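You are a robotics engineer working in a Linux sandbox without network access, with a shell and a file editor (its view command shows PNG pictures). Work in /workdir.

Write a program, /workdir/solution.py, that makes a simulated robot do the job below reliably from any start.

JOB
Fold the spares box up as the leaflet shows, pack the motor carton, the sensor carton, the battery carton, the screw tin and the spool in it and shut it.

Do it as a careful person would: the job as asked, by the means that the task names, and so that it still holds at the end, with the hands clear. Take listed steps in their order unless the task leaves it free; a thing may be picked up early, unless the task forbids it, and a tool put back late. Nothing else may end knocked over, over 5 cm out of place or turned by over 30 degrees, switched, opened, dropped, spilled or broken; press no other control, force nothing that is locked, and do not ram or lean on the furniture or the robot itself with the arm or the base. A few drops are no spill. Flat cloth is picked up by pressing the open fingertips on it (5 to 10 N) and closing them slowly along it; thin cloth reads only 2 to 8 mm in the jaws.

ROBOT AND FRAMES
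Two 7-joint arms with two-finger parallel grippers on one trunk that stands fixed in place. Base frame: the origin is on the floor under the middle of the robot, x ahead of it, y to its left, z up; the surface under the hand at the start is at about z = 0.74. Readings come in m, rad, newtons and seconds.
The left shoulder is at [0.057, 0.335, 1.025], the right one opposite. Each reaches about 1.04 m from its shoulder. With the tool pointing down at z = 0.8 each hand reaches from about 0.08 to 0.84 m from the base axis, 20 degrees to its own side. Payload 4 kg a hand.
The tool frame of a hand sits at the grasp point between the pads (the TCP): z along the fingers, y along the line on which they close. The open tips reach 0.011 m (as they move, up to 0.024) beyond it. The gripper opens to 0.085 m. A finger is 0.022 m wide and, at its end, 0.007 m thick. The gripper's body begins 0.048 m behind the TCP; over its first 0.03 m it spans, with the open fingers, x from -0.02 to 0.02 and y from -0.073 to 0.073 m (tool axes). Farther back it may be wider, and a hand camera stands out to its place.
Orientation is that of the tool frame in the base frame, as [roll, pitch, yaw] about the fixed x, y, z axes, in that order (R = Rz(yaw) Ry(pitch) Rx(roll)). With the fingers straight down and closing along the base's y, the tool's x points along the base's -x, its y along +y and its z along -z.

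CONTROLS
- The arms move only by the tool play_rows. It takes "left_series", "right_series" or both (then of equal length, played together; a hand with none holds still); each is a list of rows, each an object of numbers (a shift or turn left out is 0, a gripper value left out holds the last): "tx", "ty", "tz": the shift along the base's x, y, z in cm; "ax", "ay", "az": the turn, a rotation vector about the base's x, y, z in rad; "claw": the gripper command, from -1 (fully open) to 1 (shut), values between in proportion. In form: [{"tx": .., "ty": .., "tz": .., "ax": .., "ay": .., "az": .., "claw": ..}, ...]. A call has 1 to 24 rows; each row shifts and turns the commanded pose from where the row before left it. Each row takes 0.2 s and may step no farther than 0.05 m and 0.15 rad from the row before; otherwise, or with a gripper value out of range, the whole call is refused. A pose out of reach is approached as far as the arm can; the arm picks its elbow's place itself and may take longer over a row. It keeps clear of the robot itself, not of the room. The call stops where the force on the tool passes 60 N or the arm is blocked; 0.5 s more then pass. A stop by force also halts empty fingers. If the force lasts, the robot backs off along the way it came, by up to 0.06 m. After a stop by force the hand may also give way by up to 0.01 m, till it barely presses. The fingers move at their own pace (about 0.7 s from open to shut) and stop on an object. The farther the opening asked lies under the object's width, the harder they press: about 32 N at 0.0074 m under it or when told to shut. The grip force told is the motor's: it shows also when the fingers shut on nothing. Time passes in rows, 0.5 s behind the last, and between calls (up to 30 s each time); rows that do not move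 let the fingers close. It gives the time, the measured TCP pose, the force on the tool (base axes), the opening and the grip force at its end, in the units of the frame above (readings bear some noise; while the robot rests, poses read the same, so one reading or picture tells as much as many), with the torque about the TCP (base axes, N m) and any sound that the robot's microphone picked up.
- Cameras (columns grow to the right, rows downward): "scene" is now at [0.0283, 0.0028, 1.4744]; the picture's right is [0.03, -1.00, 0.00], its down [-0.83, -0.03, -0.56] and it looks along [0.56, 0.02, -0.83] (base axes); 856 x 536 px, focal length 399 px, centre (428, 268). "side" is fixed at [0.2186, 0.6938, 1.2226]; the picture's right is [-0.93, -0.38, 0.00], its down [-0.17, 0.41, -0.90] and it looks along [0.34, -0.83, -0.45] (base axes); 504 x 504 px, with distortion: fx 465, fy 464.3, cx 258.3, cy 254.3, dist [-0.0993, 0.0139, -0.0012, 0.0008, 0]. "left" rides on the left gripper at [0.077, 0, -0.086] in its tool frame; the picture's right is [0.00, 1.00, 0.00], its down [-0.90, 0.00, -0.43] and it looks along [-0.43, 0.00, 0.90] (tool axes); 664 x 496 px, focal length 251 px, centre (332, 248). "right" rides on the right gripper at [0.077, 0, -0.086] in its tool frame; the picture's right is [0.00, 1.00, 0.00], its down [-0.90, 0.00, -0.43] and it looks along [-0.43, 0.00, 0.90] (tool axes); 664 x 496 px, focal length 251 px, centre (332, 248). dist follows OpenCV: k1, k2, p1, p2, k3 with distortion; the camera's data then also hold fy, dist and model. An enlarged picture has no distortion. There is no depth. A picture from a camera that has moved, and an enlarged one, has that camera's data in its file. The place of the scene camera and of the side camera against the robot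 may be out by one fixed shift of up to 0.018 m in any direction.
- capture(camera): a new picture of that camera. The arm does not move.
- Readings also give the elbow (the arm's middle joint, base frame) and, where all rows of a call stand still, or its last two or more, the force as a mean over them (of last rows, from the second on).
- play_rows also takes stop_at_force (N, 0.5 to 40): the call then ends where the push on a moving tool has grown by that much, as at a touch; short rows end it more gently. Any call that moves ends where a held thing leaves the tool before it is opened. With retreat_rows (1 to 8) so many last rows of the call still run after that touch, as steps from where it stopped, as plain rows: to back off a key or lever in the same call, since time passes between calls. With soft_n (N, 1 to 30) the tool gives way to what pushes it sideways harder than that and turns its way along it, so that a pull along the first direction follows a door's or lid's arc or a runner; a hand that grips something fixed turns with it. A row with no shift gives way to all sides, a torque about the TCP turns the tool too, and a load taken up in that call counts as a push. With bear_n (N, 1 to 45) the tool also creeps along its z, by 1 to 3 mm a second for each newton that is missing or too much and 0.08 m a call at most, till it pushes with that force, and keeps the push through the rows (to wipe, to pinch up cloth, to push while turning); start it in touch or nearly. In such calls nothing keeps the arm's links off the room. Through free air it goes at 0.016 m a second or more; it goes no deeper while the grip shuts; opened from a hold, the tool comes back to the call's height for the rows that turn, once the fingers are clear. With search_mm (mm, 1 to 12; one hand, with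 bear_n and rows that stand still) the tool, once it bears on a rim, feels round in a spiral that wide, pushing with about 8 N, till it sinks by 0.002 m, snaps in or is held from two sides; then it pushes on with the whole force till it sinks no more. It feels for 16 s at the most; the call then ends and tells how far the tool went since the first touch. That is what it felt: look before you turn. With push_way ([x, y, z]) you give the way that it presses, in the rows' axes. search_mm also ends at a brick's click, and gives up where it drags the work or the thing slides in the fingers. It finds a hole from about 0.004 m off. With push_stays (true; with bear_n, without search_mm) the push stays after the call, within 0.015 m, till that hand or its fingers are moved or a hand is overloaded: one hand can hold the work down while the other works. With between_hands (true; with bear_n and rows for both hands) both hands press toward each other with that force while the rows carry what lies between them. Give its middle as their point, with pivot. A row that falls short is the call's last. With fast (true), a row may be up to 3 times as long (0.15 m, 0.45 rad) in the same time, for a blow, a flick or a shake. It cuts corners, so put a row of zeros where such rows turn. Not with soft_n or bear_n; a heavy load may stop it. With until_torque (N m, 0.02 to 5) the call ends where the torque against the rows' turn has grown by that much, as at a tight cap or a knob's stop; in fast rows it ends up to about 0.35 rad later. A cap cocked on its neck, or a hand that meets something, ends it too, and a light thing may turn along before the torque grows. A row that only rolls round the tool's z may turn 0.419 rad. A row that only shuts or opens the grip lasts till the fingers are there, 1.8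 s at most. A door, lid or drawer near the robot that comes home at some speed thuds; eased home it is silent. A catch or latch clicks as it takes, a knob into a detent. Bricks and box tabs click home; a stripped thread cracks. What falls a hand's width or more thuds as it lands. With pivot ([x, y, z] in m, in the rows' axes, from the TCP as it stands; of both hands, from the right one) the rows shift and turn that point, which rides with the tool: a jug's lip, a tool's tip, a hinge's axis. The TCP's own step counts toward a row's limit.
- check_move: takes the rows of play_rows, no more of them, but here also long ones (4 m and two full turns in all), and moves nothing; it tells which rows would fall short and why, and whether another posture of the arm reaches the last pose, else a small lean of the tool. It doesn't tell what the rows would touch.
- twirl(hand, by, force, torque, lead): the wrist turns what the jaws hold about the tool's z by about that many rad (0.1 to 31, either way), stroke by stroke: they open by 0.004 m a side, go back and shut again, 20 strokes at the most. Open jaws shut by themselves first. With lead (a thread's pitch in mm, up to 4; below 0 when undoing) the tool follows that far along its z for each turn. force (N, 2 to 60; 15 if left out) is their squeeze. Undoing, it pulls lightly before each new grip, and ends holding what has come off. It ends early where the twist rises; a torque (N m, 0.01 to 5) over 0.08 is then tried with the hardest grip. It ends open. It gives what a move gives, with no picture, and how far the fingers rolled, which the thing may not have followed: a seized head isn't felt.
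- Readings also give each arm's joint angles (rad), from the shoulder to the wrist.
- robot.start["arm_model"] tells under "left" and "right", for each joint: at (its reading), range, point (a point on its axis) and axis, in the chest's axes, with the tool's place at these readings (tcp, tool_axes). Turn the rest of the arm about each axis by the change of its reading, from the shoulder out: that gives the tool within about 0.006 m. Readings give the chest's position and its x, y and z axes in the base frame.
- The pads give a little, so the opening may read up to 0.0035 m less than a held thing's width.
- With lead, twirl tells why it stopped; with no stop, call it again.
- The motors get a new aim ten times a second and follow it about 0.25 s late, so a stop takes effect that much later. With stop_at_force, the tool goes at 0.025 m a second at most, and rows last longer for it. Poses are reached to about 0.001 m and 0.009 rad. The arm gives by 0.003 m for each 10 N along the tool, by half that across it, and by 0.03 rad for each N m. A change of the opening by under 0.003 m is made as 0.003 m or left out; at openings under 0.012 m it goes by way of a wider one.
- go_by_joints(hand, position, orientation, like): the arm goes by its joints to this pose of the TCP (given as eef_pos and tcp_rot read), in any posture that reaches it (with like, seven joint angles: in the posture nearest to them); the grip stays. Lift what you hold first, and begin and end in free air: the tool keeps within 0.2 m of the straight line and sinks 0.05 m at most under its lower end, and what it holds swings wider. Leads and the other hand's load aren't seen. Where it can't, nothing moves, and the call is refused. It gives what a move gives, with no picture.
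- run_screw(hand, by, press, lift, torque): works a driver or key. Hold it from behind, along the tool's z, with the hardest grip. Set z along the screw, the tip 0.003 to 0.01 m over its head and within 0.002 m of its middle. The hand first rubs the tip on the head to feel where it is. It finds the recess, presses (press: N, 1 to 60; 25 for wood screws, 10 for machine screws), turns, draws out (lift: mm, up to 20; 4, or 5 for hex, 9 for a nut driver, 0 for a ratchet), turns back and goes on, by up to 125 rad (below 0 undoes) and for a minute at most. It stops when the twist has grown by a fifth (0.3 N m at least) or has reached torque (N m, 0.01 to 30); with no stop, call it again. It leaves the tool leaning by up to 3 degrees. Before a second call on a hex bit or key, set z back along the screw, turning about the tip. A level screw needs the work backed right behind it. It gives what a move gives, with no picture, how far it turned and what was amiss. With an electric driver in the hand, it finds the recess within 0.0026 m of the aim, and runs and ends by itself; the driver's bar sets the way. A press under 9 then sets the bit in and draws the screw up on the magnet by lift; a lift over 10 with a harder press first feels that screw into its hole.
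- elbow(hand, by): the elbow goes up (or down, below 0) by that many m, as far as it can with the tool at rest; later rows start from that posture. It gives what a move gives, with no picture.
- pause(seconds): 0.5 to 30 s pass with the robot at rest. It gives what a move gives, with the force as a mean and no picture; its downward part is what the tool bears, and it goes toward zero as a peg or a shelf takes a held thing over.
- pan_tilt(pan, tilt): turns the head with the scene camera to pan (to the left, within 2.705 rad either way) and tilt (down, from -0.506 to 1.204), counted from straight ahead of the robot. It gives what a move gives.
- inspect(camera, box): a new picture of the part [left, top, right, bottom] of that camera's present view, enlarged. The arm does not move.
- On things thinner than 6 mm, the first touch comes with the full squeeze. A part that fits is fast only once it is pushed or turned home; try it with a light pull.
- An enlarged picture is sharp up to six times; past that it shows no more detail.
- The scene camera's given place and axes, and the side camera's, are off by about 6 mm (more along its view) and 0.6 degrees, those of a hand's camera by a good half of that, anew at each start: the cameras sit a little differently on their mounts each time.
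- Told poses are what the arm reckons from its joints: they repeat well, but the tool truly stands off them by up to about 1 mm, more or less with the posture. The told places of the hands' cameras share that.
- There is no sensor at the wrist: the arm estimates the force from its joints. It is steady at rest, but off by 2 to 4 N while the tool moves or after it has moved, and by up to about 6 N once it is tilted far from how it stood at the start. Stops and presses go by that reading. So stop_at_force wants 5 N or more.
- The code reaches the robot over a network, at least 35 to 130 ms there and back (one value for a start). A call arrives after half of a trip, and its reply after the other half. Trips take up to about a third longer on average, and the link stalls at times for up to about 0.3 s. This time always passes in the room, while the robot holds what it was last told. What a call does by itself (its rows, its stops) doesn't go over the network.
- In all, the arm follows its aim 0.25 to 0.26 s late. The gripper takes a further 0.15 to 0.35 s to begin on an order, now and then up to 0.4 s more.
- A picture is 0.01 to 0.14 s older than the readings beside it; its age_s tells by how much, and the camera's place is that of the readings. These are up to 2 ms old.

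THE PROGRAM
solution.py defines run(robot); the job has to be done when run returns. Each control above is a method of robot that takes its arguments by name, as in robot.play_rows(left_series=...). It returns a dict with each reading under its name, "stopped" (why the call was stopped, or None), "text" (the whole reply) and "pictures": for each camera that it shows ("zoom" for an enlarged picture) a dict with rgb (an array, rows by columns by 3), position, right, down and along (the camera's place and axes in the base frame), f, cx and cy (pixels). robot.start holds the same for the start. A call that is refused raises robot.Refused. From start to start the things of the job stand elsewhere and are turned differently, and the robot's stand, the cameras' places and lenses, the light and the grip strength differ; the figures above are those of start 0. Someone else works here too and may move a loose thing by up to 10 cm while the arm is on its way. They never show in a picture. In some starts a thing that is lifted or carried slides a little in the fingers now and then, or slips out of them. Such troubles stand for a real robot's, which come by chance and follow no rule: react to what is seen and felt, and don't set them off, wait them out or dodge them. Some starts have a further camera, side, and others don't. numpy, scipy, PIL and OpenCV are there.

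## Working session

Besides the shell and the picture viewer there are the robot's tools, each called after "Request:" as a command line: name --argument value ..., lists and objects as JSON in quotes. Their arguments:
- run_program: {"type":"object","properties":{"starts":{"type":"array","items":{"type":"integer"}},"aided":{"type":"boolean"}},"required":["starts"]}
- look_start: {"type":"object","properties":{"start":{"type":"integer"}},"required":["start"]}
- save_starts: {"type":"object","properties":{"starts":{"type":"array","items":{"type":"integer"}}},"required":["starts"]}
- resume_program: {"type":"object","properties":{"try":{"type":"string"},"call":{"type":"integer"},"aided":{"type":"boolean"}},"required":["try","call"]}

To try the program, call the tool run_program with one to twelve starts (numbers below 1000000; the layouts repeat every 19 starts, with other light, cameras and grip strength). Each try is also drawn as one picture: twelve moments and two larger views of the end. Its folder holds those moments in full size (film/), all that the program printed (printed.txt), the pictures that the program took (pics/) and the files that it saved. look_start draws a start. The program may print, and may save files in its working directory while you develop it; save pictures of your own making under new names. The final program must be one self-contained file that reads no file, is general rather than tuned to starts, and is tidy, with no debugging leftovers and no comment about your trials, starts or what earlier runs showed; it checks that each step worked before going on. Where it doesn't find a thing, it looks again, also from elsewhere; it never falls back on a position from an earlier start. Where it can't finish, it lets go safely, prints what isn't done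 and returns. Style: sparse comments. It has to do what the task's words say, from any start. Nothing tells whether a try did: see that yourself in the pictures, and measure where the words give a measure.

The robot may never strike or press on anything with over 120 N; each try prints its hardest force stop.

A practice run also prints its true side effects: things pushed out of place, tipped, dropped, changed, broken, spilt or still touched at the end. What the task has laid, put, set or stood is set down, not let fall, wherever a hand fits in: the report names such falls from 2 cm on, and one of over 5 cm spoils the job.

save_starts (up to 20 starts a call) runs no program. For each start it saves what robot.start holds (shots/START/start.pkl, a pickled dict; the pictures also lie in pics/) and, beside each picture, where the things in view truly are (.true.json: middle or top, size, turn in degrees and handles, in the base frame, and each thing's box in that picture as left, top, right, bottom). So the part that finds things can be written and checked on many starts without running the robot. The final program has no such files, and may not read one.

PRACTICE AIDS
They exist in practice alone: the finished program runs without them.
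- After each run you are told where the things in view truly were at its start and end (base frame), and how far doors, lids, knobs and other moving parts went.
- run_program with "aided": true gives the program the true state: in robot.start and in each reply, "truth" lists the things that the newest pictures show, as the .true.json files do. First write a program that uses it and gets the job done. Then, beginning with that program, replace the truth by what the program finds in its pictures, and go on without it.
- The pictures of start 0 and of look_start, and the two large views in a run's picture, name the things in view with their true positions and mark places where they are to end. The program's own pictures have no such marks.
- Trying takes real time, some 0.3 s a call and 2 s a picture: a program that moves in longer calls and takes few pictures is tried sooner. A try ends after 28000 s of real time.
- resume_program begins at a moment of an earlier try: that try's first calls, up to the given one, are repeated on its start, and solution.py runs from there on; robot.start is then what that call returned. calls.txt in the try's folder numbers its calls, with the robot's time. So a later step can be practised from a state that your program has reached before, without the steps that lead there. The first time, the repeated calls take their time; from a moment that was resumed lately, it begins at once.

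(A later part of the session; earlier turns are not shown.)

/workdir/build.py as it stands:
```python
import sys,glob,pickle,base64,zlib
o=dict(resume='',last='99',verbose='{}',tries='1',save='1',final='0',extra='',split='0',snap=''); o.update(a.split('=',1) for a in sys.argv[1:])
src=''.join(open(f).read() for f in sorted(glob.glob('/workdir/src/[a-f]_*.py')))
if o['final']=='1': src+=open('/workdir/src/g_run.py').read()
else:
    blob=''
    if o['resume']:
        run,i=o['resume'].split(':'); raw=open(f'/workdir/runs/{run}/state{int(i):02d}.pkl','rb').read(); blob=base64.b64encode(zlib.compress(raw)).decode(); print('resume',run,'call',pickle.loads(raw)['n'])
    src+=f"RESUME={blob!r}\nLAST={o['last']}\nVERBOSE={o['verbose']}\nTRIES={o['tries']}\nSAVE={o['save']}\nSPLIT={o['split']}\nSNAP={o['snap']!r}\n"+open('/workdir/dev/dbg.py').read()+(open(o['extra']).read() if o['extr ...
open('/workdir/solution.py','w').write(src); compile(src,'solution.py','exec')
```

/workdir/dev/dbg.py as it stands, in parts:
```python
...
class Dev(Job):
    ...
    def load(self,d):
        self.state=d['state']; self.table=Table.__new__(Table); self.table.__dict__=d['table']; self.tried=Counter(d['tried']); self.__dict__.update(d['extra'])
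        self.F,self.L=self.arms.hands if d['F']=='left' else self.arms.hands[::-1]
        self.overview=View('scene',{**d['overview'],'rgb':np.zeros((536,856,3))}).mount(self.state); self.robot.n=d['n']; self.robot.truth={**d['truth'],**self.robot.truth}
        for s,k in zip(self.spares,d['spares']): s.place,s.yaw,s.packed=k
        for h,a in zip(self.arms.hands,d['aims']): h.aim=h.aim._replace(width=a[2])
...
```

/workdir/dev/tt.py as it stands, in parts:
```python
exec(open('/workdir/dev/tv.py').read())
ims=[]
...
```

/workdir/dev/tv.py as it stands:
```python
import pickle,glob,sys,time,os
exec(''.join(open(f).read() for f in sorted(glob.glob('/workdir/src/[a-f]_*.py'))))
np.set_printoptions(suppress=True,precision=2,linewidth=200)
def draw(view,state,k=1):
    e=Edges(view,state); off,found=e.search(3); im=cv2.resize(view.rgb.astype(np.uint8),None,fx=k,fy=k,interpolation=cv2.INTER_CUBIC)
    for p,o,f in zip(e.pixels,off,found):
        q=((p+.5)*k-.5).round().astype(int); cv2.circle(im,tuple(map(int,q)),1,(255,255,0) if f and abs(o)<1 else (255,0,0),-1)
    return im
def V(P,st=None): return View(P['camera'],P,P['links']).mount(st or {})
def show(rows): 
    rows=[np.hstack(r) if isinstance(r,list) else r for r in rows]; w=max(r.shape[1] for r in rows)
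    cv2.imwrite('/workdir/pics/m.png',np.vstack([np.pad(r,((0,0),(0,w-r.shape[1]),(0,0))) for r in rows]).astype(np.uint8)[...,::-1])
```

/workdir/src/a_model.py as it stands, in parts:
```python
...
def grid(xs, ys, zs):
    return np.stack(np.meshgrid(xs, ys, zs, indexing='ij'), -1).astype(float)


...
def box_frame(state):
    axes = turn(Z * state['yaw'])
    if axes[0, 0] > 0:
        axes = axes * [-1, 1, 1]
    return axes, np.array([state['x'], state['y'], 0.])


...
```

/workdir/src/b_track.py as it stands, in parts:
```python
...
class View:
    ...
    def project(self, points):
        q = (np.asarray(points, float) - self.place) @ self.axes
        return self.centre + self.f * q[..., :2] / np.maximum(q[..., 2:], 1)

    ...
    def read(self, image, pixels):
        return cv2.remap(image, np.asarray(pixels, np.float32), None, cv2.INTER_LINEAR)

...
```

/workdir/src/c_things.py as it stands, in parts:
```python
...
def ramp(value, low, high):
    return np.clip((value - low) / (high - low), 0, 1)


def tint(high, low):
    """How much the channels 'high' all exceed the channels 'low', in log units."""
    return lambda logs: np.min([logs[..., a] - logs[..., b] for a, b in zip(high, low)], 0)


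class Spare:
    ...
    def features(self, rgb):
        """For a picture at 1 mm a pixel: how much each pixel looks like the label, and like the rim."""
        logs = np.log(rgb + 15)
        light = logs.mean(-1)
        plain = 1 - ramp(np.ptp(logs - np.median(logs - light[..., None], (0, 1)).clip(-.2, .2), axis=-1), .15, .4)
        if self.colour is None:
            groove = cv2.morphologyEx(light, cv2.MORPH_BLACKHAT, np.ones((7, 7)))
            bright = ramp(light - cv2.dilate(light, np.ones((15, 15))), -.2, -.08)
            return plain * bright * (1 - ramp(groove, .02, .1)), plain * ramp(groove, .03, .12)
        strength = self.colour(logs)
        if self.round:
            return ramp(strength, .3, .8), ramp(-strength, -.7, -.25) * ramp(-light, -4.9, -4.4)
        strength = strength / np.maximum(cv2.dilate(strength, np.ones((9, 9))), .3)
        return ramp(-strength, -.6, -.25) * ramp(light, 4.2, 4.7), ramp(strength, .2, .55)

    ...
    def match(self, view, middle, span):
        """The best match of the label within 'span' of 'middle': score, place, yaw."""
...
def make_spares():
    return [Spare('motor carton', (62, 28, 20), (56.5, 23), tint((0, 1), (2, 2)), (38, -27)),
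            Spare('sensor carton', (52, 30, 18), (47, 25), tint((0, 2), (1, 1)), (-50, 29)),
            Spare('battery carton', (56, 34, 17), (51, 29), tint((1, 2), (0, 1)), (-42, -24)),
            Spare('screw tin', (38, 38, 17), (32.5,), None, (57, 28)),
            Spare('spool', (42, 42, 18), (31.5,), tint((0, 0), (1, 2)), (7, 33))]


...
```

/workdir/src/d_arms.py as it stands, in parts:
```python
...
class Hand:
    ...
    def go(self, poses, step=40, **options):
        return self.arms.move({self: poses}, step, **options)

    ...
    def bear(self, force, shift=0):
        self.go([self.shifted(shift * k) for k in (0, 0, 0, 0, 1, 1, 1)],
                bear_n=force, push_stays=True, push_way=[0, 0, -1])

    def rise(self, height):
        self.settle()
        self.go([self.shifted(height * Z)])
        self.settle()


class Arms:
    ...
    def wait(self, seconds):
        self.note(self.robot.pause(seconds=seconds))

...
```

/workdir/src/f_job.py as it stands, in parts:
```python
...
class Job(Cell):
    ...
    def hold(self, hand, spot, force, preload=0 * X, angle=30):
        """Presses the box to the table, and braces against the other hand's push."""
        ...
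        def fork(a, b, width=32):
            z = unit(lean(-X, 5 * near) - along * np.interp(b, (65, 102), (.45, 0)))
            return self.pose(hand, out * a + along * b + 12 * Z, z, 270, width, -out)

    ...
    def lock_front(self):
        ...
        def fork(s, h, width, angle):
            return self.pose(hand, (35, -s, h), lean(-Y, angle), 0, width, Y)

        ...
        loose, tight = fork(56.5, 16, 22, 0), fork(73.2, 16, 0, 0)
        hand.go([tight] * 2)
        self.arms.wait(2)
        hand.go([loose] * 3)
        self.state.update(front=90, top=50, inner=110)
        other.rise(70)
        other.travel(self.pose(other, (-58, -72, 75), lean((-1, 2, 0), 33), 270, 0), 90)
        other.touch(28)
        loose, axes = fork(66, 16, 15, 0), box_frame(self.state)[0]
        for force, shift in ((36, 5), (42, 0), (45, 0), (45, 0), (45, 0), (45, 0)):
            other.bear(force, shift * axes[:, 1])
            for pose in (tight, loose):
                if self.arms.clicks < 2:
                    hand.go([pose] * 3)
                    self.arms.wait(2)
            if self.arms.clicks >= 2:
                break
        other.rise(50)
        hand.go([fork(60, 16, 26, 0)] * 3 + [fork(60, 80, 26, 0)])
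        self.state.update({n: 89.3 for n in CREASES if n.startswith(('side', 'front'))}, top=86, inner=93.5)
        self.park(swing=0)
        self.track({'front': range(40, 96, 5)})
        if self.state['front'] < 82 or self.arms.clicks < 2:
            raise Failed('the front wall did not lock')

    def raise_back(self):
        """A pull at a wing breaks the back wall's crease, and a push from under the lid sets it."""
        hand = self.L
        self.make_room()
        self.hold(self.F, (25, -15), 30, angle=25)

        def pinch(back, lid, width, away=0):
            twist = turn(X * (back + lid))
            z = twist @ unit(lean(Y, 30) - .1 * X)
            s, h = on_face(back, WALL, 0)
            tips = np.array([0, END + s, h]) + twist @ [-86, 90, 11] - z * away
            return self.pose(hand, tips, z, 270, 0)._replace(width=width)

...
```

Request:
resume_program --try "045_start6" --call 199 --aided true

```text
start 6: the program ran to its end; ended at 469 s after 26 calls; force stops 0; side effects: kit box front is still touched; kit box roll is still touched; kit box inner is still touched; picture: runs/048_start6/film.png
truly, at the start (base frame, m): spares box middle [0.462, 0.166, 0.741], turned 155.0 degrees; motor carton middle [0.696, 0.207, 0.75], turned -146.0 degrees; spares box inside top [0.461, 0.165, 0.743], turned 155.0 degrees; sensor carton middle [0.651, 0.087, 0.749], turned 83.0 degrees; battery carton middle [0.651, 0.005, 0.748], turned 98.0 degrees; screw tin middle [0.709, 0.028, 0.748], turned -99.0 degrees; spool middle [0.639, -0.131, 0.749], turned 13.0 degrees; spares box inner wall middle [0.528, 0.307, 0.741], turned to -0.0 degrees (shut 90.0, open 0.0); spares box wall top middle [0.517, 0.282, 0.741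], turned to -0.0 degrees (shut 90.0, open 0.0); spares box front wall middle [0.505, 0.258, 0.741], turned to -0.0 degrees (shut 90.0, open 0.0); spares box right front ear middle [0.401, 0.308, 0.741], turned to -0.0 degrees (shut 90.0, open 0.0); spares box left front ear middle [0.61, 0.21, 0.741], turned to -0.0 degrees (shut 90.0, open 0.0); alcohol bottle middle [0.453, -0.258, 0.786], turned -90.0 degrees; flux bottle middle [0.392, -0.258, 0.772], turned -90.0 degrees; glue remover bottle middle [0.515, -0.258, 0.777], turned -90.0 degrees; lens fluid bottle middle [0.335, -0.258, 0.781], turned -90.0 degrees
truly, at the end (base frame, m): spares box middle [0.455, 0.188, 0.742], turned -179.0 degrees; motor carton middle [0.696, 0.207, 0.75], turned -146.0 degrees; spares box inside top [0.455, 0.186, 0.743], turned -179.0 degrees; sensor carton middle [0.651, 0.087, 0.749], turned 83.0 degrees; battery carton middle [0.651, 0.005, 0.748], turned 98.0 degrees; screw tin middle [0.709, 0.028, 0.748], turned -99.0 degrees; spool middle [0.639, -0.131, 0.749], turned 13.0 degrees; spares box right front ear middle [0.391, 0.261, 0.766], turned to 89.5 degrees (shut 90.0, open 0.0); spares box wall top middle [0.454, 0.262, 0.79], turned to 78.3 degrees (shut 90.0, open 0.0); spares box inner wall middle [0.454, 0.254, 0.768], turned to 89.7 degrees (shut 90.0, open 0.0); spares box front wall middle [0.454, 0.265, 0.766], turned to 88.8 degrees (shut 90.0, open 0.0); spares box left front ear middle [0.517, 0.262, 0.766], turned to 89.5 degrees (shut 90.0, open 0.0); spares box left side middle [0.547, 0.189, 0.766], turned to 88.5 degrees (shut 90.0, open 0.0); spares box right side middle [0.363, 0.187, 0.766], turned to 88.5 degrees (shut 90.0, open 0.0); spares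 box left back ear middle [0.521, 0.115, 0.766], turned to 87.5 degrees (shut 90.0, open 0.0); spares box right back ear middle [0.391, 0.113, 0.766], turned to 88.2 degrees (shut 90.0, open 0.0)
truly, parts that move: spares box inner wall turns from 90 (shut) to 0 (open) degrees: -0 at the start, -0 to 126.8 on the way, 89.7 at the end; spares box wall top turns from 90 (shut) to 0 (open) degrees: -0 at the start, -0 to 85.6 on the way, 78.3 at the end; spares box front wall turns from 90 (shut) to 0 (open) degrees: -0 at the start, -0 to 92.1 on the way, 88.8 at the end; spares box right front ear turns from 90 (shut) to 0 (open) degrees: -0 at the start, -0 to 105.1 on the way, 89.5 at the end; spares box left front ear turns from 90 (shut) to 0 (open) degrees: -0 at the start, -0 to 103.7 on the way, 89.5 at the end; spares box back wall turns from 90 (shut) to 0 (open) degrees: 0.1 at the start, -0 to 0.1 on the way, -0 at the end; spares box right back ear turns from 90 (shut) to 0 (open) degrees: 88.3 at the start, 88.2 to 88.3 on the way, 88.2 at the end; spares box left back ear turns from 90 (shut) to 0 (open) degrees: 87.5 at the start, 87.5 to 87.5 on the way, 87.5 at the end
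mmanded pose is now the measured one']
   . 204 F [ 35 -65  22] w27 [-1 -2 -2] L [ 1 30  4] w0 [ 2  6 36] fr=90 to=18 in=127 box 1 -1
   . 205 F [ 35 -65  21] w26 [2 2 2] L [ 1 30  4] w0 [ 2  6 35] fr=90 to=20 in=127 box 1 -1
   . 206 F [ 35 -68  20] w21 [0 1 2] L [ 1 30  4] w0 [ 2  6 36] fr=90 to=30 in=126 box 1 -1
   . 207 F [ 35 -72  18] w12 [-1 -1  1] L [ 1 29  4] w0 [ 1  6 35] fr=90 to=50 in=123 box 1 -1
   . 208 F [ 35 -74  17] w9 [ 1 -2  2] L [ 1 29  4] w0 [ 1  6 35] fr=91 to=58 in=122 box 1 -1
   . 209 F [ 35 -74  17] w9 [ 1 -2  2] L [ 1 29  4] w0 [ 1  6 35] fr=91 to=59 in=121 box 1 -1
   . 210 F [ 35 -68  16] w23 [ 0 -2  0] L [ 1 29  4] w0 [ 1  6 35] fr=89 to=46 in=112 box 1 -1
   . 211 F [ 35 -67  16] w23 [ 0  0 -2] L [ 6 32 52] w0 [0 0 1] fr=89 to=46 in=112 box 1 0
   . 212 F [ 35 -67  16] w23 [ 0  0 -2] L [-38 -39  91] w0 [1 0 2] fr=89 to=45 in=112 box 1 0
   . 213 F [ 35 -67  16] w23 [ 0  0 -2] L [-58 -72  76] w0 [1 2 1] fr=89 to=45 in=112 box 1 0
   . 214 F [ 35 -67  16] w23 [ 0  0 -2] L [-58 -72  56] w0 [1 0 2] fr=89 to=46 in=112 box 1 0
   . 215 F [ 34 -68  16] w23 [-1 -3 -2] L [-59 -73  52] w0 [ 6  5 31] fr=88 to=83 in=78 box -1 1
   . 216 F [ 35 -72  17] w19 [-2  0  1] L [-60 -73  51] w0 [ 5  7 36] fr=89 to=86 in=79 box 0 -3
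   . 217 F [ 35 -73  17] w19 [-2 -1 -2] L [-60 -73  52] w0 [ 5  7 36] fr=89 to=85 in=80 box 0 -3
   . 218 F [ 34 -73  17] w18 [-2 -1  0] L [-60 -73  52] w0 [ 4  6 35] fr=89 to=84 in=80 box 0 -4
   . 219 F [ 34 -73  17] w18 [-2 -1  0] L [-60 -73  52] w0 [ 4  6 35] fr=89 to=84 in=80 box 0 -4
   . 220 F [ 34 -73  17] w19 [-2 -2  0] L [-60 -74  51] w0 [ 6  9 42] fr=89 to=84 in=80 box -1 -4
   . 221 F [ 34 -73  17] w18 [-1 -2 -2] L [-60 -74  51] w0 [ 6  9 42] fr=89 to=84 in=81 box -1 -4
   . 222 F [ 34 -73  17] w18 [-2 -3  2] L [-60 -74  51] w0 [ 6  8 42] fr=89 to=83 in=82 box -1 -4
   . 223 F [ 34 -74  17] w18 [-3 -3 -1] L [-60 -74  52] w0 [ 6  8 42] fr=89 to=83 in=82 box -1 -4
   . 224 F [ 34 -73  17] w18 [-3 -3 -2] L [-60 -74  52] w0 [ 5  8 42] fr=89 to=83 in=82 box -1 -4
  !! 225 ['stopped in row 7 (right hand): the arm was blocked; the commanded pose is now the measured one']
   . 225 F [ 34 -74  17] w17 [ 0 -1  1] L [-62 -74  52] w0 [-1  3  4] fr=89 to=78 in=90 box -2 -4
FAILED 225 lock the front wall stopped in row 7 (right hand): the arm was blocked; the commanded pose is now the measured one
END 9 call 225 x=455 y=188 ya=-179 in=90 to=78 fr=89 fe+=90 fe-=90 si+=88 be+=88 ba=-0 wi+=0 li=-0 be-=88 wi-=0 fl=0 si-=88
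```

```bash
cd /workdir && sed -n 14,28p runs/048_start6/printed.txt
```

```text
   . 211 F [ 35 -67  16] w23 [ 0  0 -2] L [ 6 32 52] w0 [0 0 1] fr=89 to=46 in=112 box 1 0
   . 212 F [ 35 -67  16] w23 [ 0  0 -2] L [-38 -39  91] w0 [1 0 2] fr=89 to=45 in=112 box 1 0
   . 213 F [ 35 -67  16] w23 [ 0  0 -2] L [-58 -72  76] w0 [1 2 1] fr=89 to=45 in=112 box 1 0
   . 214 F [ 35 -67  16] w23 [ 0  0 -2] L [-58 -72  56] w0 [1 0 2] fr=89 to=46 in=112 box 1 0
   . 215 F [ 34 -68  16] w23 [-1 -3 -2] L [-59 -73  52] w0 [ 6  5 31] fr=88 to=83 in=78 box -1 1
   . 216 F [ 35 -72  17] w19 [-2  0  1] L [-60 -73  51] w0 [ 5  7 36] fr=89 to=86 in=79 box 0 -3
   . 217 F [ 35 -73  17] w19 [-2 -1 -2] L [-60 -73  52] w0 [ 5  7 36] fr=89 to=85 in=80 box 0 -3
   . 218 F [ 34 -73  17] w18 [-2 -1  0] L [-60 -73  52] w0 [ 4  6 35] fr=89 to=84 in=80 box 0 -4
   . 219 F [ 34 -73  17] w18 [-2 -1  0] L [-60 -73  52] w0 [ 4  6 35] fr=89 to=84 in=80 box 0 -4
   . 220 F [ 34 -73  17] w19 [-2 -2  0] L [-60 -74  51] w0 [ 6  9 42] fr=89 to=84 in=80 box -1 -4
   . 221 F [ 34 -73  17] w18 [-1 -2 -2] L [-60 -74  51] w0 [ 6  9 42] fr=89 to=84 in=81 box -1 -4
   . 222 F [ 34 -73  17] w18 [-2 -3  2] L [-60 -74  51] w0 [ 6  8 42] fr=89 to=83 in=82 box -1 -4
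   . 223 F [ 34 -74  17] w18 [-3 -3 -1] L [-60 -74  52] w0 [ 6  8 42] fr=89 to=83 in=82 box -1 -4
   . 224 F [ 34 -73  17] w18 [-3 -3 -2] L [-60 -74  52] w0 [ 5  8 42] fr=89 to=83 in=82 box -1 -4
  !! 225 ['stopped in row 7 (right hand): the arm was blocked; the commanded pose is now the measured one']
```

```bash
cd /workdir && python3 - <<'E'
s=open('src/f_job.py').read()
old=s[s.index("        loose, axes = fork(66"):s.index("        other.rise(50)")]
new='''        other.bear(34, 4 * box_frame(self.state)[0][:, 1])
        self.arms.wait(4)
        for force in (34, 38, 40, 40, 41):
            hand.go([tight] * 3)
            other.bear(6)
            other.bear(force)
            if self.arms.clicks < 2:
                hand.go([fork(66, 16, 15, 0)] * 3)
                self.arms.wait(3)
            if self.arms.clicks >= 2:
                break
'''
s=s.replace(old,new)
open('src/f_job.py','w').write(s)
E
python3 build.py resume=045_start6:9 last=13 verbose="{9:['front','top','inner']}" split=0
```

```text
resume 045_start6 call 199
```

Request:
resume_program --try "045_start6" --call 199 --aided true

```text
start 6: the program ran to its end; ended at 642 s after 95 calls; force stops 0; side effects: none; picture: runs/049_start6/film.png
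truly, at the start (base frame, m): spares box middle [0.462, 0.166, 0.741], turned 155.0 degrees; motor carton middle [0.696, 0.207, 0.75], turned -146.0 degrees; spares box inside top [0.461, 0.165, 0.743], turned 155.0 degrees; sensor carton middle [0.651, 0.087, 0.749], turned 83.0 degrees; battery carton middle [0.651, 0.005, 0.748], turned 98.0 degrees; screw tin middle [0.709, 0.028, 0.748], turned -99.0 degrees; spool middle [0.639, -0.131, 0.749], turned 13.0 degrees; spares box inner wall middle [0.528, 0.307, 0.741], turned to -0.0 degrees (shut 90.0, open 0.0); spares box wall top middle [0.517, 0.282, 0.741], turned to -0.0 degrees (shut 90.0, open 0.0); spares box front wall middle [0.505, 0.258, 0.741], turned to -0.0 degrees (shut 90.0, open 0.0); spares box right front ear middle [0.401, 0.308, 0.741], turned to -0.0 degrees (shut 90.0, open 0.0); spares box left front ear middle [0.61, 0.21, 0.741], turned to -0.0 degrees (shut 90.0, open 0.0); alcohol bottle middle [0.453, -0.258, 0.786], turned -90.0 degrees; flux bottle middle [0.392, -0.258, 0.772], turned -90.0 degrees; glue remover bottle middle [0.515, -0.258, 0.777], turned -90.0 degrees; lens fluid bottle middle [0.335, -0.258, 0.781], turned -90.0 degrees
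truly, at the end (base frame, m): spares box middle [0.44, 0.161, 0.742], turned -180.0 degrees; motor carton middle [0.696, 0.207, 0.75], turned -146.0 degrees; spares box inside top [0.44, 0.159, 0.743], turned -180.0 degrees; sensor carton middle [0.651, 0.087, 0.749], turned 83.0 degrees; battery carton middle [0.651, 0.005, 0.748], turned 98.0 degrees; screw tin middle [0.709, 0.028, 0.748], turned -99.0 degrees; spool middle [0.639, -0.131, 0.749], turned 13.0 degrees; spares box inner wall middle [0.439, 0.23, 0.766], turned to 89.5 degrees (shut 90.0, open 0.0); spares box wall top middle [0.439, 0.234, 0.79], turned to 89.6 degrees (shut 90.0, open 0.0); spares box front wall middle [0.439, 0.238, 0.766], turned to 89.4 degrees (shut 90.0, open 0.0); spares box right front ear middle [0.377, 0.234, 0.766], turned to 89.6 degrees (shut 90.0, open 0.0); spares box right side middle [0.348, 0.16, 0.766], turned to 89.3 degrees (shut 90.0, open 0.0); spares box left front ear middle [0.502, 0.235, 0.766], turned to 89.6 degrees (shut 90.0, open 0.0); spares box right back ear middle [0.376, 0.086, 0.766], turned to 88.1 degrees (shut 90.0, open 0.0); spares box left side middle [0.532, 0.161, 0.766], turned to 89.3 degrees (shut 90.0, open 0.0); spares box back wall middle [0.441, 0.06, 0.742], turned to -0.0 degrees (shut 90.0, open 0.0)
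truly, parts that move: spares box inner wall turns from 90 (shut) to 0 (open) degrees: -0 at the start, -0 to 126.1 on the way, 89.5 at the end; spares box wall top turns from 90 (shut) to 0 (open) degrees: -0 at the start, -0 to 91.4 on the way, 89.6 at the end; spares box front wall turns from 90 (shut) to 0 (open) degrees: -0 at the start, -0 to 92.1 on the way, 89.4 at the end; spares box right front ear turns from 90 (shut) to 0 (open) degrees: -0 at the start, -0 to 105.6 on the way, 89.6 at the end; spares box left front ear turns from 90 (shut) to 0 (open) degrees: -0 at the start, -0 to 103.9 on the way, 89.6 at the end; spares box back wall turns from 90 (shut) to 0 (open) degrees: 0.1 at the start, -0.1 to 0.1 on the way, -0 at the end; spares box right back ear turns from 90 (shut) to 0 (open) degrees: 88.3 at the start, 88.1 to 88.3 on the way, 88.1 at the end; spares box left back ear turns from 90 (shut) to 0 (open) degrees: 87.5 at the start, 87.4 to 87.5 on the way, 87.4 at the end
. 216 F [ 34 -69  16] w22 [-1 -3 -1] L [-62 -74  51] w0 [ 5  6 31] fr=89 to=88 in=74 box -3 -1
   . 217 F [ 34 -72  16] w18 [-4  0  0] L [-62 -74  52] w0 [ 6  9 33] fr=89 to=83 in=82 box -2 -4
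   . 218 F [ 35 -75  16] w10 [-2 -2  3] L [-62 -70  52] w0 [-2  0  6] fr=90 to=72 in=109 box -2 -2
   . 219 F [ 35 -76  16] w10 [-3 -4  1] L [-62 -71  51] w0 [ 8 13 33] fr=90 to=74 in=107 box -2 -3
  !! 220 ['heard: click, click']
   . 220 F [ 35 -76  15] w16 [-1 -3 -1] L [-62 -74  49] w0 [ 5  6 33] fr=90 to=90 in=90 box -2 -4
   . 221 F [ 35 -75  15] w16 [-1 -2 -1] L [-63 -74  49] w0 [ 5  6 32] fr=90 to=91 in=89 box -3 -4
   . 222 F [ 35 -74  15] w15 [ 0  1 -1] L [-60 -68  69] w0 [-1  2  1] fr=89 to=90 in=89 box -3 -4
   . 223 F [ 35 -74  80] w26 [-1  1 -1] L [-60 -68  70] w0 [0 0 1] fr=89 to=90 in=89 box -3 -4
   . 224 F [  54 -236  229] w26 [0 1 0] L [ 17 387 192] w0 [1 1 1] fr=89 to=90 in=89 box -3 -4
   . 225 F [  53 -236  229] w26 [-1  1  0] L [ 53 604 230] w0 [1 1 2] fr=89 to=90 in=89 box -3 -4
 track 226 458 188 181.6 err 1.8 0.5 -0.4 agree 0.68 fr=90(89)
STEP 10 fold the flap call 226
 track 227 458 188 181.6 err 1.8 0.5 -0.4 agree 0.67 
 spot 228 spool scene 0.70 [ 638.  -130.6    0. ] 0 err [-1.   0.4] 0
 track 236 439 166 180.3 err 1.2 -0.1 -0.7 agree 0.66 
 track 241 440 163 180.4 err 1.3 0.1 -0.6 agree 0.71 
 track 247 440 163 180.4 err 1.4 -0.2 -0.6 agree 0.65 fl=24(24)
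 track 253 440 163 180.4 err 1.0 0.3 -0.6 agree 0.68 fl=57(~57)
STEP 11 fold a wing call 253
 track 254 440 163 180.4 err 1.0 0.3 -0.6 agree 0.66 
 spot 255 spool scene 0.70 [ 638.  -130.6    0. ] 0 err [-1.   0.4] 0
 track 259 440 163 180.4 err 1.3 0.9 -0.6 agree 0.69 
 track 266 440 162 181.0 err 1.7 -0.0 0.0 agree 0.59 wi+=20(20)
 track 272 437 163 180.9 err 1.8 0.8 -0.1 agree 0.63 wi+=103(~101)
STEP 12 fold a wing call 272
 track 273 437 163 180.8 err 1.9 0.8 -0.2 agree 0.62 
 spot 274 spool scene 0.70 [ 638.  -130.6    0. ] 0 err [-1.   0.4] 0
 track 278 439 161 180.7 err 1.3 0.2 -0.3 agree 0.65 
 track 284 441 160 180.1 err 2.0 -0.0 0.1 agree 0.64 wi-=20(25)
 track 290 441 161 180.1 err 1.4 0.1 0.1 agree 0.63 wi-=101(~100)
STEP 13 raise the back wall call 290
 track 291 441 161 180.1 err 1.5 0.0 0.1 agree 0.64 
 spot 292 spool scene 0.70 [ 638.  -130.6    0. ] 0 err [-1.   0.4] 0
FAILED 294 raise the back wall the fingers met something on their way down
END 13 call 294 x=440 y=161 ya=-180 in=90 to=90 fr=89 fe+=90 fe-=90 si+=89 be+=88 ba=-0 wi+=101 li=0 be-=87 wi-=100 fl=56 si-=89
```

```bash
cd /workdir && sed -n 17,32p runs/049_start6/printed.txt
```

```text
   . 214 F [ 35 -68  15] w23 [ 0 -1 -1] L [-60 -72  56] w0 [0 1 1] fr=89 to=45 in=113 box 1 -1
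   . 215 F [ 34 -69  16] w23 [-2 -4 -1] L [-61 -74  52] w0 [ 5  5 29] fr=88 to=82 in=80 box -1 -1
   . 216 F [ 34 -69  16] w22 [-1 -3 -1] L [-62 -74  51] w0 [ 5  6 31] fr=89 to=88 in=74 box -3 -1
   . 217 F [ 34 -72  16] w18 [-4  0  0] L [-62 -74  52] w0 [ 6  9 33] fr=89 to=83 in=82 box -2 -4
   . 218 F [ 35 -75  16] w10 [-2 -2  3] L [-62 -70  52] w0 [-2  0  6] fr=90 to=72 in=109 box -2 -2
   . 219 F [ 35 -76  16] w10 [-3 -4  1] L [-62 -71  51] w0 [ 8 13 33] fr=90 to=74 in=107 box -2 -3
  !! 220 ['heard: click, click']
   . 220 F [ 35 -76  15] w16 [-1 -3 -1] L [-62 -74  49] w0 [ 5  6 33] fr=90 to=90 in=90 box -2 -4
   . 221 F [ 35 -75  15] w16 [-1 -2 -1] L [-63 -74  49] w0 [ 5  6 32] fr=90 to=91 in=89 box -3 -4
   . 222 F [ 35 -74  15] w15 [ 0  1 -1] L [-60 -68  69] w0 [-1  2  1] fr=89 to=90 in=89 box -3 -4
   . 223 F [ 35 -74  80] w26 [-1  1 -1] L [-60 -68  70] w0 [0 0 1] fr=89 to=90 in=89 box -3 -4
   . 224 F [  54 -236  229] w26 [0 1 0] L [ 17 387 192] w0 [1 1 1] fr=89 to=90 in=89 box -3 -4
   . 225 F [  53 -236  229] w26 [-1  1  0] L [ 53 604 230] w0 [1 1 2] fr=89 to=90 in=89 box -3 -4
 track 226 458 188 181.6 err 1.8 0.5 -0.4 agree 0.68 fr=90(89)
STEP 10 fold the flap call 226
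 track 227 458 188 181.6 err 1.8 0.5 -0.4 agree 0.67 
```

```bash
cd /workdir && python3 - <<'E'
s=open('src/f_job.py').read()
s=s.replace("self.hold(self.F, (25, -15), 30, angle=25)","self.hold(self.F, (25, 25), 30, angle=24)").replace("top=86, inner=93.5","top=89, inner=90")
open('src/f_job.py','w').write(s)
E
python3 build.py resume=049_start6:13 verbose="{13:['back','lid','wing-'],19:['back','lid','flap','wing-','wing+']}" split=0
```

```text
resume 049_start6 call 290
```

Request:
resume_program --try "049_start6" --call 290 --aided true

```text
start 6: the program ran to its end; ended at 807 s after 100 calls; force stops 0; side effects: none; picture: runs/050_start6/film.png
truly, at the start (base frame, m): spares box middle [0.462, 0.166, 0.741], turned 155.0 degrees; motor carton middle [0.696, 0.207, 0.75], turned -146.0 degrees; spares box inside top [0.461, 0.165, 0.743], turned 155.0 degrees; sensor carton middle [0.651, 0.087, 0.749], turned 83.0 degrees; battery carton middle [0.651, 0.005, 0.748], turned 98.0 degrees; screw tin middle [0.709, 0.028, 0.748], turned -99.0 degrees; spool middle [0.639, -0.131, 0.749], turned 13.0 degrees; spares box inner wall middle [0.528, 0.307, 0.741], turned to -0.0 degrees (shut 90.0, open 0.0); spares box wall top middle [0.517, 0.282, 0.741], turned to -0.0 degrees (shut 90.0, open 0.0); spares box front wall middle [0.505, 0.258, 0.741], turned to -0.0 degrees (shut 90.0, open 0.0); spares box right front ear middle [0.401, 0.308, 0.741], turned to -0.0 degrees (shut 90.0, open 0.0); spares box left front ear middle [0.61, 0.21, 0.741], turned to -0.0 degrees (shut 90.0, open 0.0); alcohol bottle middle [0.453, -0.258, 0.786], turned -90.0 degrees; flux bottle middle [0.392, -0.258, 0.772], turned -90.0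 degrees; glue remover bottle middle [0.515, -0.258, 0.777], turned -90.0 degrees; lens fluid bottle middle [0.335, -0.258, 0.781], turned -90.0 degrees
truly, at the end (base frame, m): spares box middle [0.442, 0.16, 0.741], turned 180.0 degrees; motor carton middle [0.405, 0.186, 0.753], turned 180.0 degrees; spares box inside top [0.442, 0.158, 0.743], turned 180.0 degrees; sensor carton middle [0.493, 0.131, 0.752], turned 0.0 degrees; battery carton middle [0.486, 0.183, 0.751], turned 180.0 degrees; screw tin middle [0.384, 0.132, 0.751], turned -101.0 degrees; spool middle [0.639, -0.131, 0.749], turned 13.0 degrees; spares box right side middle [0.35, 0.16, 0.766], turned to 89.3 degrees (shut 90.0, open 0.0); spares box right back ear middle [0.377, 0.086, 0.766], turned to 88.3 degrees (shut 90.0, open 0.0); spares box right lid wing middle [0.358, 0.006, 0.838], turned to 100.9 degrees (shut 90.0, open 0.0); spares box back wall middle [0.442, 0.065, 0.758], turned to 42.9 degrees (shut 90.0, open 0.0); spares box wall top middle [0.442, 0.233, 0.79], turned to 89.7 degrees (shut 90.0, open 0.0); spares box right front ear middle [0.379, 0.233, 0.766], turned to 89.6 degrees (shut 90.0, open 0.0); spares box inner wall middle [0.442, 0.229, 0.766], turned to 89.4 degrees (shut 90.0, open 0.0); spares box front wall middle [0.442, 0.236, 0.766], turned to 89.4 degrees (shut 90.0, open 0.0); spares box lid middle [0.442, -0.004, 0.823], turned to 0.3 degrees (shut 90.0, open 0.0)
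truly, parts that move: spares box inner wall turns from 90 (shut) to 0 (open) degrees: -0 at the start, -0 to 126.1 on the way, 89.4 at the end; spares box wall top turns from 90 (shut) to 0 (open) degrees: -0 at the start, -0 to 91.4 on the way, 89.7 at the end; spares box front wall turns from 90 (shut) to 0 (open) degrees: -0 at the start, -0 to 92.1 on the way, 89.4 at the end; spares box right front ear turns from 90 (shut) to 0 (open) degrees: -0 at the start, -0 to 105.6 on the way, 89.6 at the end; spares box left front ear turns from 90 (shut) to 0 (open) degrees: -0 at the start, -0 to 103.9 on the way, 89.6 at the end; spares box back wall turns from 90 (shut) to 0 (open) degrees: 0.1 at the start, -0.1 to 89 on the way, 42.9 at the end; spares box right back ear turns from 90 (shut) to 0 (open) degrees: 88.3 at the start, 88.1 to 89.5 on the way, 88.3 at the end; spares box left back ear turns from 90 (shut) to 0 (open) degrees: 87.5 at the start, 87.4 to 87.6 on the way, 87.6 at the end
22] w4 [3 6 2] ba=56 li=-0 wi-=95 box 1 2
   . 302 F [25 26  3] w0 [ 3 -4 30] L [-86 189  86] w4 [4 3 1] ba=32 li=2 wi-=95 box 1 2
   . 303 F [25 26  3] w0 [ 3 -4 29] L [-86 187  86] w30 [3 3 1] ba=23 li=-0 wi-=95 box 1 2
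   . 304 F [25 26  3] w0 [ 3 -3 29] L [-79 184 155] w30 [2 2 1] ba=23 li=-0 wi-=95 box 1 2
 track 305 443 159 179.5 err 1.5 0.1 -0.5 agree 0.57 ba=23(23)
   . 306 F [25 24  3] w0 [ 3 -4 30] L [-27 230 169] w85 [ 1 -1  1] ba=23 li=-0 wi-=95 box 2 0
   . 307 F [26 24  3] w0 [ 3 -3 29] L [ -1 255 149] w85 [-2 -3  2] ba=23 li=-0 wi-=95 box 2 0
   . 308 F [26 24  3] w0 [ 3 -3 29] L [ -2 221  52] w85 [-2 -1  4] ba=23 li=-0 wi-=95 box 2 0
   . 309 F [25 24  3] w0 [ 2 -3 29] L [ -1  28 171] w85 [-1  0  3] ba=89 li=8 wi-=95 box 1 0
   . 310 F [25 25  3] w0 [ 2 -3 29] L [ -1  28 172] w85 [-2  0  3] ba=89 li=8 wi-=95 box 1 0
   . 311 F [25 25  3] w0 [ 2 -3 29] L [ -1 212 167] w85 [-2  0  3] ba=43 li=0 wi-=95 box 1 0
   . 312 F [26 23 10] w0 [ 0 -1 -1] L [ -1 212 167] w85 [-1  0  3] ba=43 li=0 wi-=95 box 2 0
   . 313 F [26 23 10] w0 [ 0 -1 -1] L [ -2 212 267] w85 [ 0 -2  3] ba=43 li=0 wi-=95 box 2 0
   . 314 F [  45 -261  230] w0 [-1  1 -1] L [ 38 580 230] w85 [2 0 0] ba=43 li=0 wi-=95 box 2 0
 track 315 443 160 179.8 err 2.0 1.0 -0.2 agree 0.48 ba=43(~43)
STEP 14 pack the motor carton call 315
 track 316 443 160 179.8 err 2.0 0.8 -0.2 agree 0.44 
 spot 320 motor carton left 1.00 [697.1 207.5   0. ] 34 err [1.1 0.5] 0
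 spot 333 motor carton left 1.00 [405.5 186.8   3. ] -0 err [0.5 0.8] -0
STEP 15 pack the sensor carton call 334
 track 335 443 160 179.8 err 2.0 0.9 -0.2 agree 0.45 
 spot 339 sensor carton left 0.99 [652.   87.9   0. ] 83 err [1.  0.9] 0
 spot 352 sensor carton left 0.98 [493.9 131.6   3. ] -0 err [0.9 1.6] -0
STEP 16 pack the battery carton call 353
 track 354 443 160 179.8 err 1.0 0.8 -0.2 agree 0.43 
 spot 358 battery carton right 0.83 [651.   4.   0.] 97 err [-0. -1.] -1
 spot 371 battery carton right 0.99 [486.7 183.2   3. ] -0 err [0.7 0.2] -0
STEP 17 pack the screw tin call 372
 track 373 443 160 179.8 err 1.1 0.0 -0.2 agree 0.44 
 spot 374 screw tin scene 0.75 [708.2  27.2   0. ] 0 err [-0.8 -0.8] 0
 spot 377 screw tin left 0.85 [710.7  28.4   0. ] 0 err [1.7 0.4] 0
 spot 390 screw tin left 0.05 [381.5 148.5   3. ] 0 err [-2.5 16.5] 0
FAILED 390 pack the screw tin the screw tin is not where it was put
END 17 call 390 x=442 y=160 ya=180 in=89 to=90 fr=89 fe+=90 fe-=90 si+=89 be+=88 ba=43 wi+=101 li=0 be-=88 wi-=95 fl=57 si-=89
```

```bash
cd /workdir && head -c 4500 runs/050_start6/printed.txt
```

```text
STEP 13 raise the back wall call 290
 track 291 441 161 180.1 err 1.4 0.0 0.1 agree 0.63 
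 spot 292 spool scene 0.69 [ 638.  -130.6    0. ] 0 err [-1.   0.4] 0
   . 293 F [26 25 31] w0 [ 0 -1 -1] L [ 44 581 231] w85 [0 0 1] ba=-0 li=0 wi-=100 box 1 0
   . 294 F [26 25  5] w0 [ 0 -1  1] L [ 44 581 230] w85 [ 1 -1  0] ba=0 li=0 wi-=100 box 1 1
   . 295 F [26 25  3] w0 [ 4 -6 30] L [ 44 581 231] w85 [ 0 -1  0] ba=0 li=0 wi-=100 box 1 1
 track 296 442 161 180.1 err 1.7 0.8 0.1 agree 0.67 
   . 297 F [26 25  3] w0 [ 4 -5 30] L [-79 249  74] w30 [ 0 -1  2] ba=0 li=0 wi-=100 box 2 1
   . 298 F [26 25  3] w0 [ 4 -5 30] L [-86 214  13] w30 [0 0 1] ba=0 li=-0 wi-=100 box 2 1
   . 299 F [26 25  3] w0 [ 4 -5 30] L [-86 215  13] w3 [-1  0  0] ba=0 li=-0 wi-=96 box 2 1
   . 300 F [25 26  3] w0 [ 3 -3 29] L [-85 149 122] w4 [4 7 2] ba=56 li=-0 wi-=95 box 1 2
   . 301 F [25 26  3] w0 [ 3 -4 29] L [-85 148 122] w4 [3 6 2] ba=56 li=-0 wi-=95 box 1 2
   . 302 F [25 26  3] w0 [ 3 -4 30] L [-86 189  86] w4 [4 3 1] ba=32 li=2 wi-=95 box 1 2
   . 303 F [25 26  3] w0 [ 3 -4 29] L [-86 187  86] w30 [3 3 1] ba=23 li=-0 wi-=95 box 1 2
   . 304 F [25 26  3] w0 [ 3 -3 29] L [-79 184 155] w30 [2 2 1] ba=23 li=-0 wi-=95 box 1 2
 track 305 443 159 179.5 err 1.5 0.1 -0.5 agree 0.57 ba=23(23)
   . 306 F [25 24  3] w0 [ 3 -4 30] L [-27 230 169] w85 [ 1 -1  1] ba=23 li=-0 wi-=95 box 2 0
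   . 307 F [26 24  3] w0 [ 3 -3 29] L [ -1 255 149] w85 [-2 -3  2] ba=23 li=-0 wi-=95 box 2 0
   . 308 F [26 24  3] w0 [ 3 -3 29] L [ -2 221  52] w85 [-2 -1  4] ba=23 li=-0 wi-=95 box 2 0
   . 309 F [25 24  3] w0 [ 2 -3 29] L [ -1  28 171] w85 [-1  0  3] ba=89 li=8 wi-=95 box 1 0
   . 310 F [25 25  3] w0 [ 2 -3 29] L [ -1  28 172] w85 [-2  0  3] ba=89 li=8 wi-=95 box 1 0
   . 311 F [25 25  3] w0 [ 2 -3 29] L [ -1 212 167] w85 [-2  0  3] ba=43 li=0 wi-=95 box 1 0
   . 312 F [26 23 10] w0 [ 0 -1 -1] L [ -1 212 167] w85 [-1  0  3] ba=43 li=0 wi-=95 box 2 0
   . 313 F [26 23 10] w0 [ 0 -1 -1] L [ -2 212 267] w85 [ 0 -2  3] ba=43 li=0 wi-=95 box 2 0
   . 314 F [  45 -261  230] w0 [-1  1 -1] L [ 38 580 230] w85 [2 0 0] ba=43 li=0 wi-=95 box 2 0
 track 315 443 160 179.8 err 2.0 1.0 -0.2 agree 0.48 ba=43(~43)
STEP 14 pack the motor carton call 315
 track 316 443 160 179.8 err 2.0 0.8 -0.2 agree 0.44 
 spot 320 motor carton left 1.00 [697.1 207.5   0. ] 34 err [1.1 0.5] 0
 spot 333 motor carton left 1.00 [405.5 186.8   3. ] -0 err [0.5 0.8] -0
STEP 15 pack the sensor carton call 334
 track 335 443 160 179.8 err 2.0 0.9 -0.2 agree 0.45 
 spot 339 sensor carton left 0.99 [652.   87.9   0. ] 83 err [1.  0.9] 0
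 spot 352 sensor carton left 0.98 [493.9 131.6   3. ] -0 err [0.9 1.6] -0
STEP 16 pack the battery carton call 353
 track 354 443 160 179.8 err 1.0 0.8 -0.2 agree 0.43 
 spot 358 battery carton right 0.83 [651.   4.   0.] 97 err [-0. -1.] -1
 spot 371 battery carton right 0.99 [486.7 183.2   3. ] -0 err [0.7 0.2] -0
STEP 17 pack the screw tin call 372
 track 373 443 160 179.8 err 1.1 0.0 -0.2 agree 0.44 
 spot 374 screw tin scene 0.75 [708.2  27.2   0. ] 0 err [-0.8 -0.8] 0
 spot 377 screw tin left 0.85 [710.7  28.4   0. ] 0 err [1.7 0.4] 0
 spot 390 screw tin left 0.05 [381.5 148.5   3. ] 0 err [-2.5 16.5] 0
FAILED 390 pack the screw tin the screw tin is not where it was put
END 17 call 390 x=442 y=160 ya=180 in=89 to=90 fr=89 fe+=90 fe-=90 si+=89 be+=88 ba=43 wi+=101 li=0 be-=88 wi-=95 fl=57 si-=89
```

```bash
cd /workdir && cat > dev/ts.py <<'E'
exec(open('/workdir/dev/tv.py').read())
rows=[]
for f in sys.argv[1:]:
    d=pickle.load(open(f'/workdir/runs/{f}.pkl','rb')); v=V(d['view'],d['state']); sp={s.name:s for s in make_spares()}[d['name']]
    half=int(min(d['span'],40))+40; steps=np.arange(-half,half+1); mid=d['middle']
    rgb=v.read(v.rgb,v.project(grid(steps,steps,0)[:,:,0]+mid+sp.height*Z)); a,b=sp.features(rgb)
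    print(f,d['name'],sp.match(v,mid,d['span']),d['truth'] and d['truth']['centre'])
    r=lambda im:cv2.resize(im if im.ndim==3 else np.repeat(im[...,None],3,2)*255.,(400,400),interpolation=cv2.INTER_NEAREST)
    rows.append([cv2.resize(v.rgb,(536,400)),r(rgb),r(a),r(b)])
show(rows)
E
ls runs/050_start6/s*.pkl; python3 dev/ts.py 050_start6/s0390
```

```text
runs/050_start6/s0390.pkl
runs/050_start6/state13.pkl
runs/050_start6/state14.pkl
runs/050_start6/state15.pkl
runs/050_start6/state16.pkl
runs/050_start6/state17.pkl
050_start6/s0390 screw tin (np.float32(0.045332003), array([381.49, 148.47,   3.  ]), np.float64(0.0)) [0.384, 0.132, 0.751]
```

View /workdir/pics/m.png

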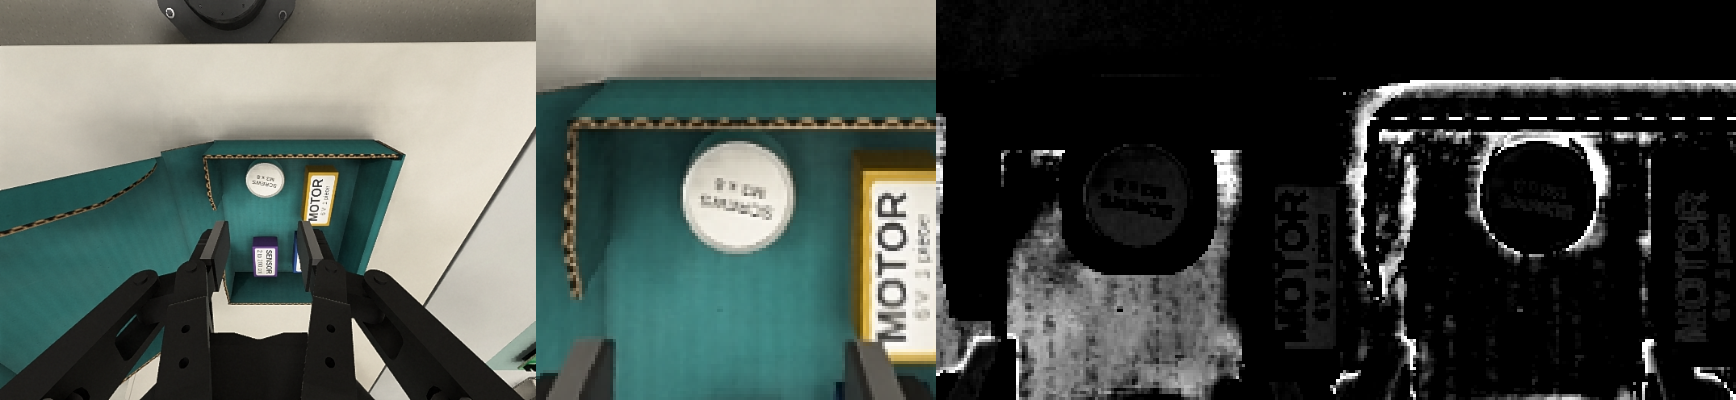

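```bash
cd /workdir && python3 - <<'E'
s=open('src/c_things.py').read()
old=s[s.index("        plain = 1 - ramp(np.ptp"):s.index("        strength = self.colour(logs)")]
new='''        if self.colour is None:
            white = np.median(logs[light >= np.percentile(light, 92)], 0)
            plain = 1 - ramp(np.ptp(logs - white, axis=-1), .15, .4)
            groove = cv2.morphologyEx(light, cv2.MORPH_BLACKHAT, np.ones((7, 7)))
            bright = ramp(light - cv2.dilate(light, np.ones((15, 15))), -.2, -.08)
            by_card = cv2.dilate(ramp(tint((1, 2), (0, 0))(logs), .2, .45), np.ones((7, 7)))
            return plain * bright * (1 - ramp(groove, .02, .1)), plain * np.maximum(ramp(groove, .03, .12), by_card)
'''
s=s.replace(old,new)
open('src/c_things.py','w').write(s)
E
python3 dev/ts.py 050_start6/s0390; python3 build.py resume=050_start6:17 verbose="{19:['back','lid','flap','wing-','wing+']}" split=0
```

```text
050_start6/s0390 screw tin (np.float32(0.77577263), array([385.05, 133.01,   3.  ]), np.float64(0.0)) [0.384, 0.132, 0.751]
resume 050_start6 call 372
```

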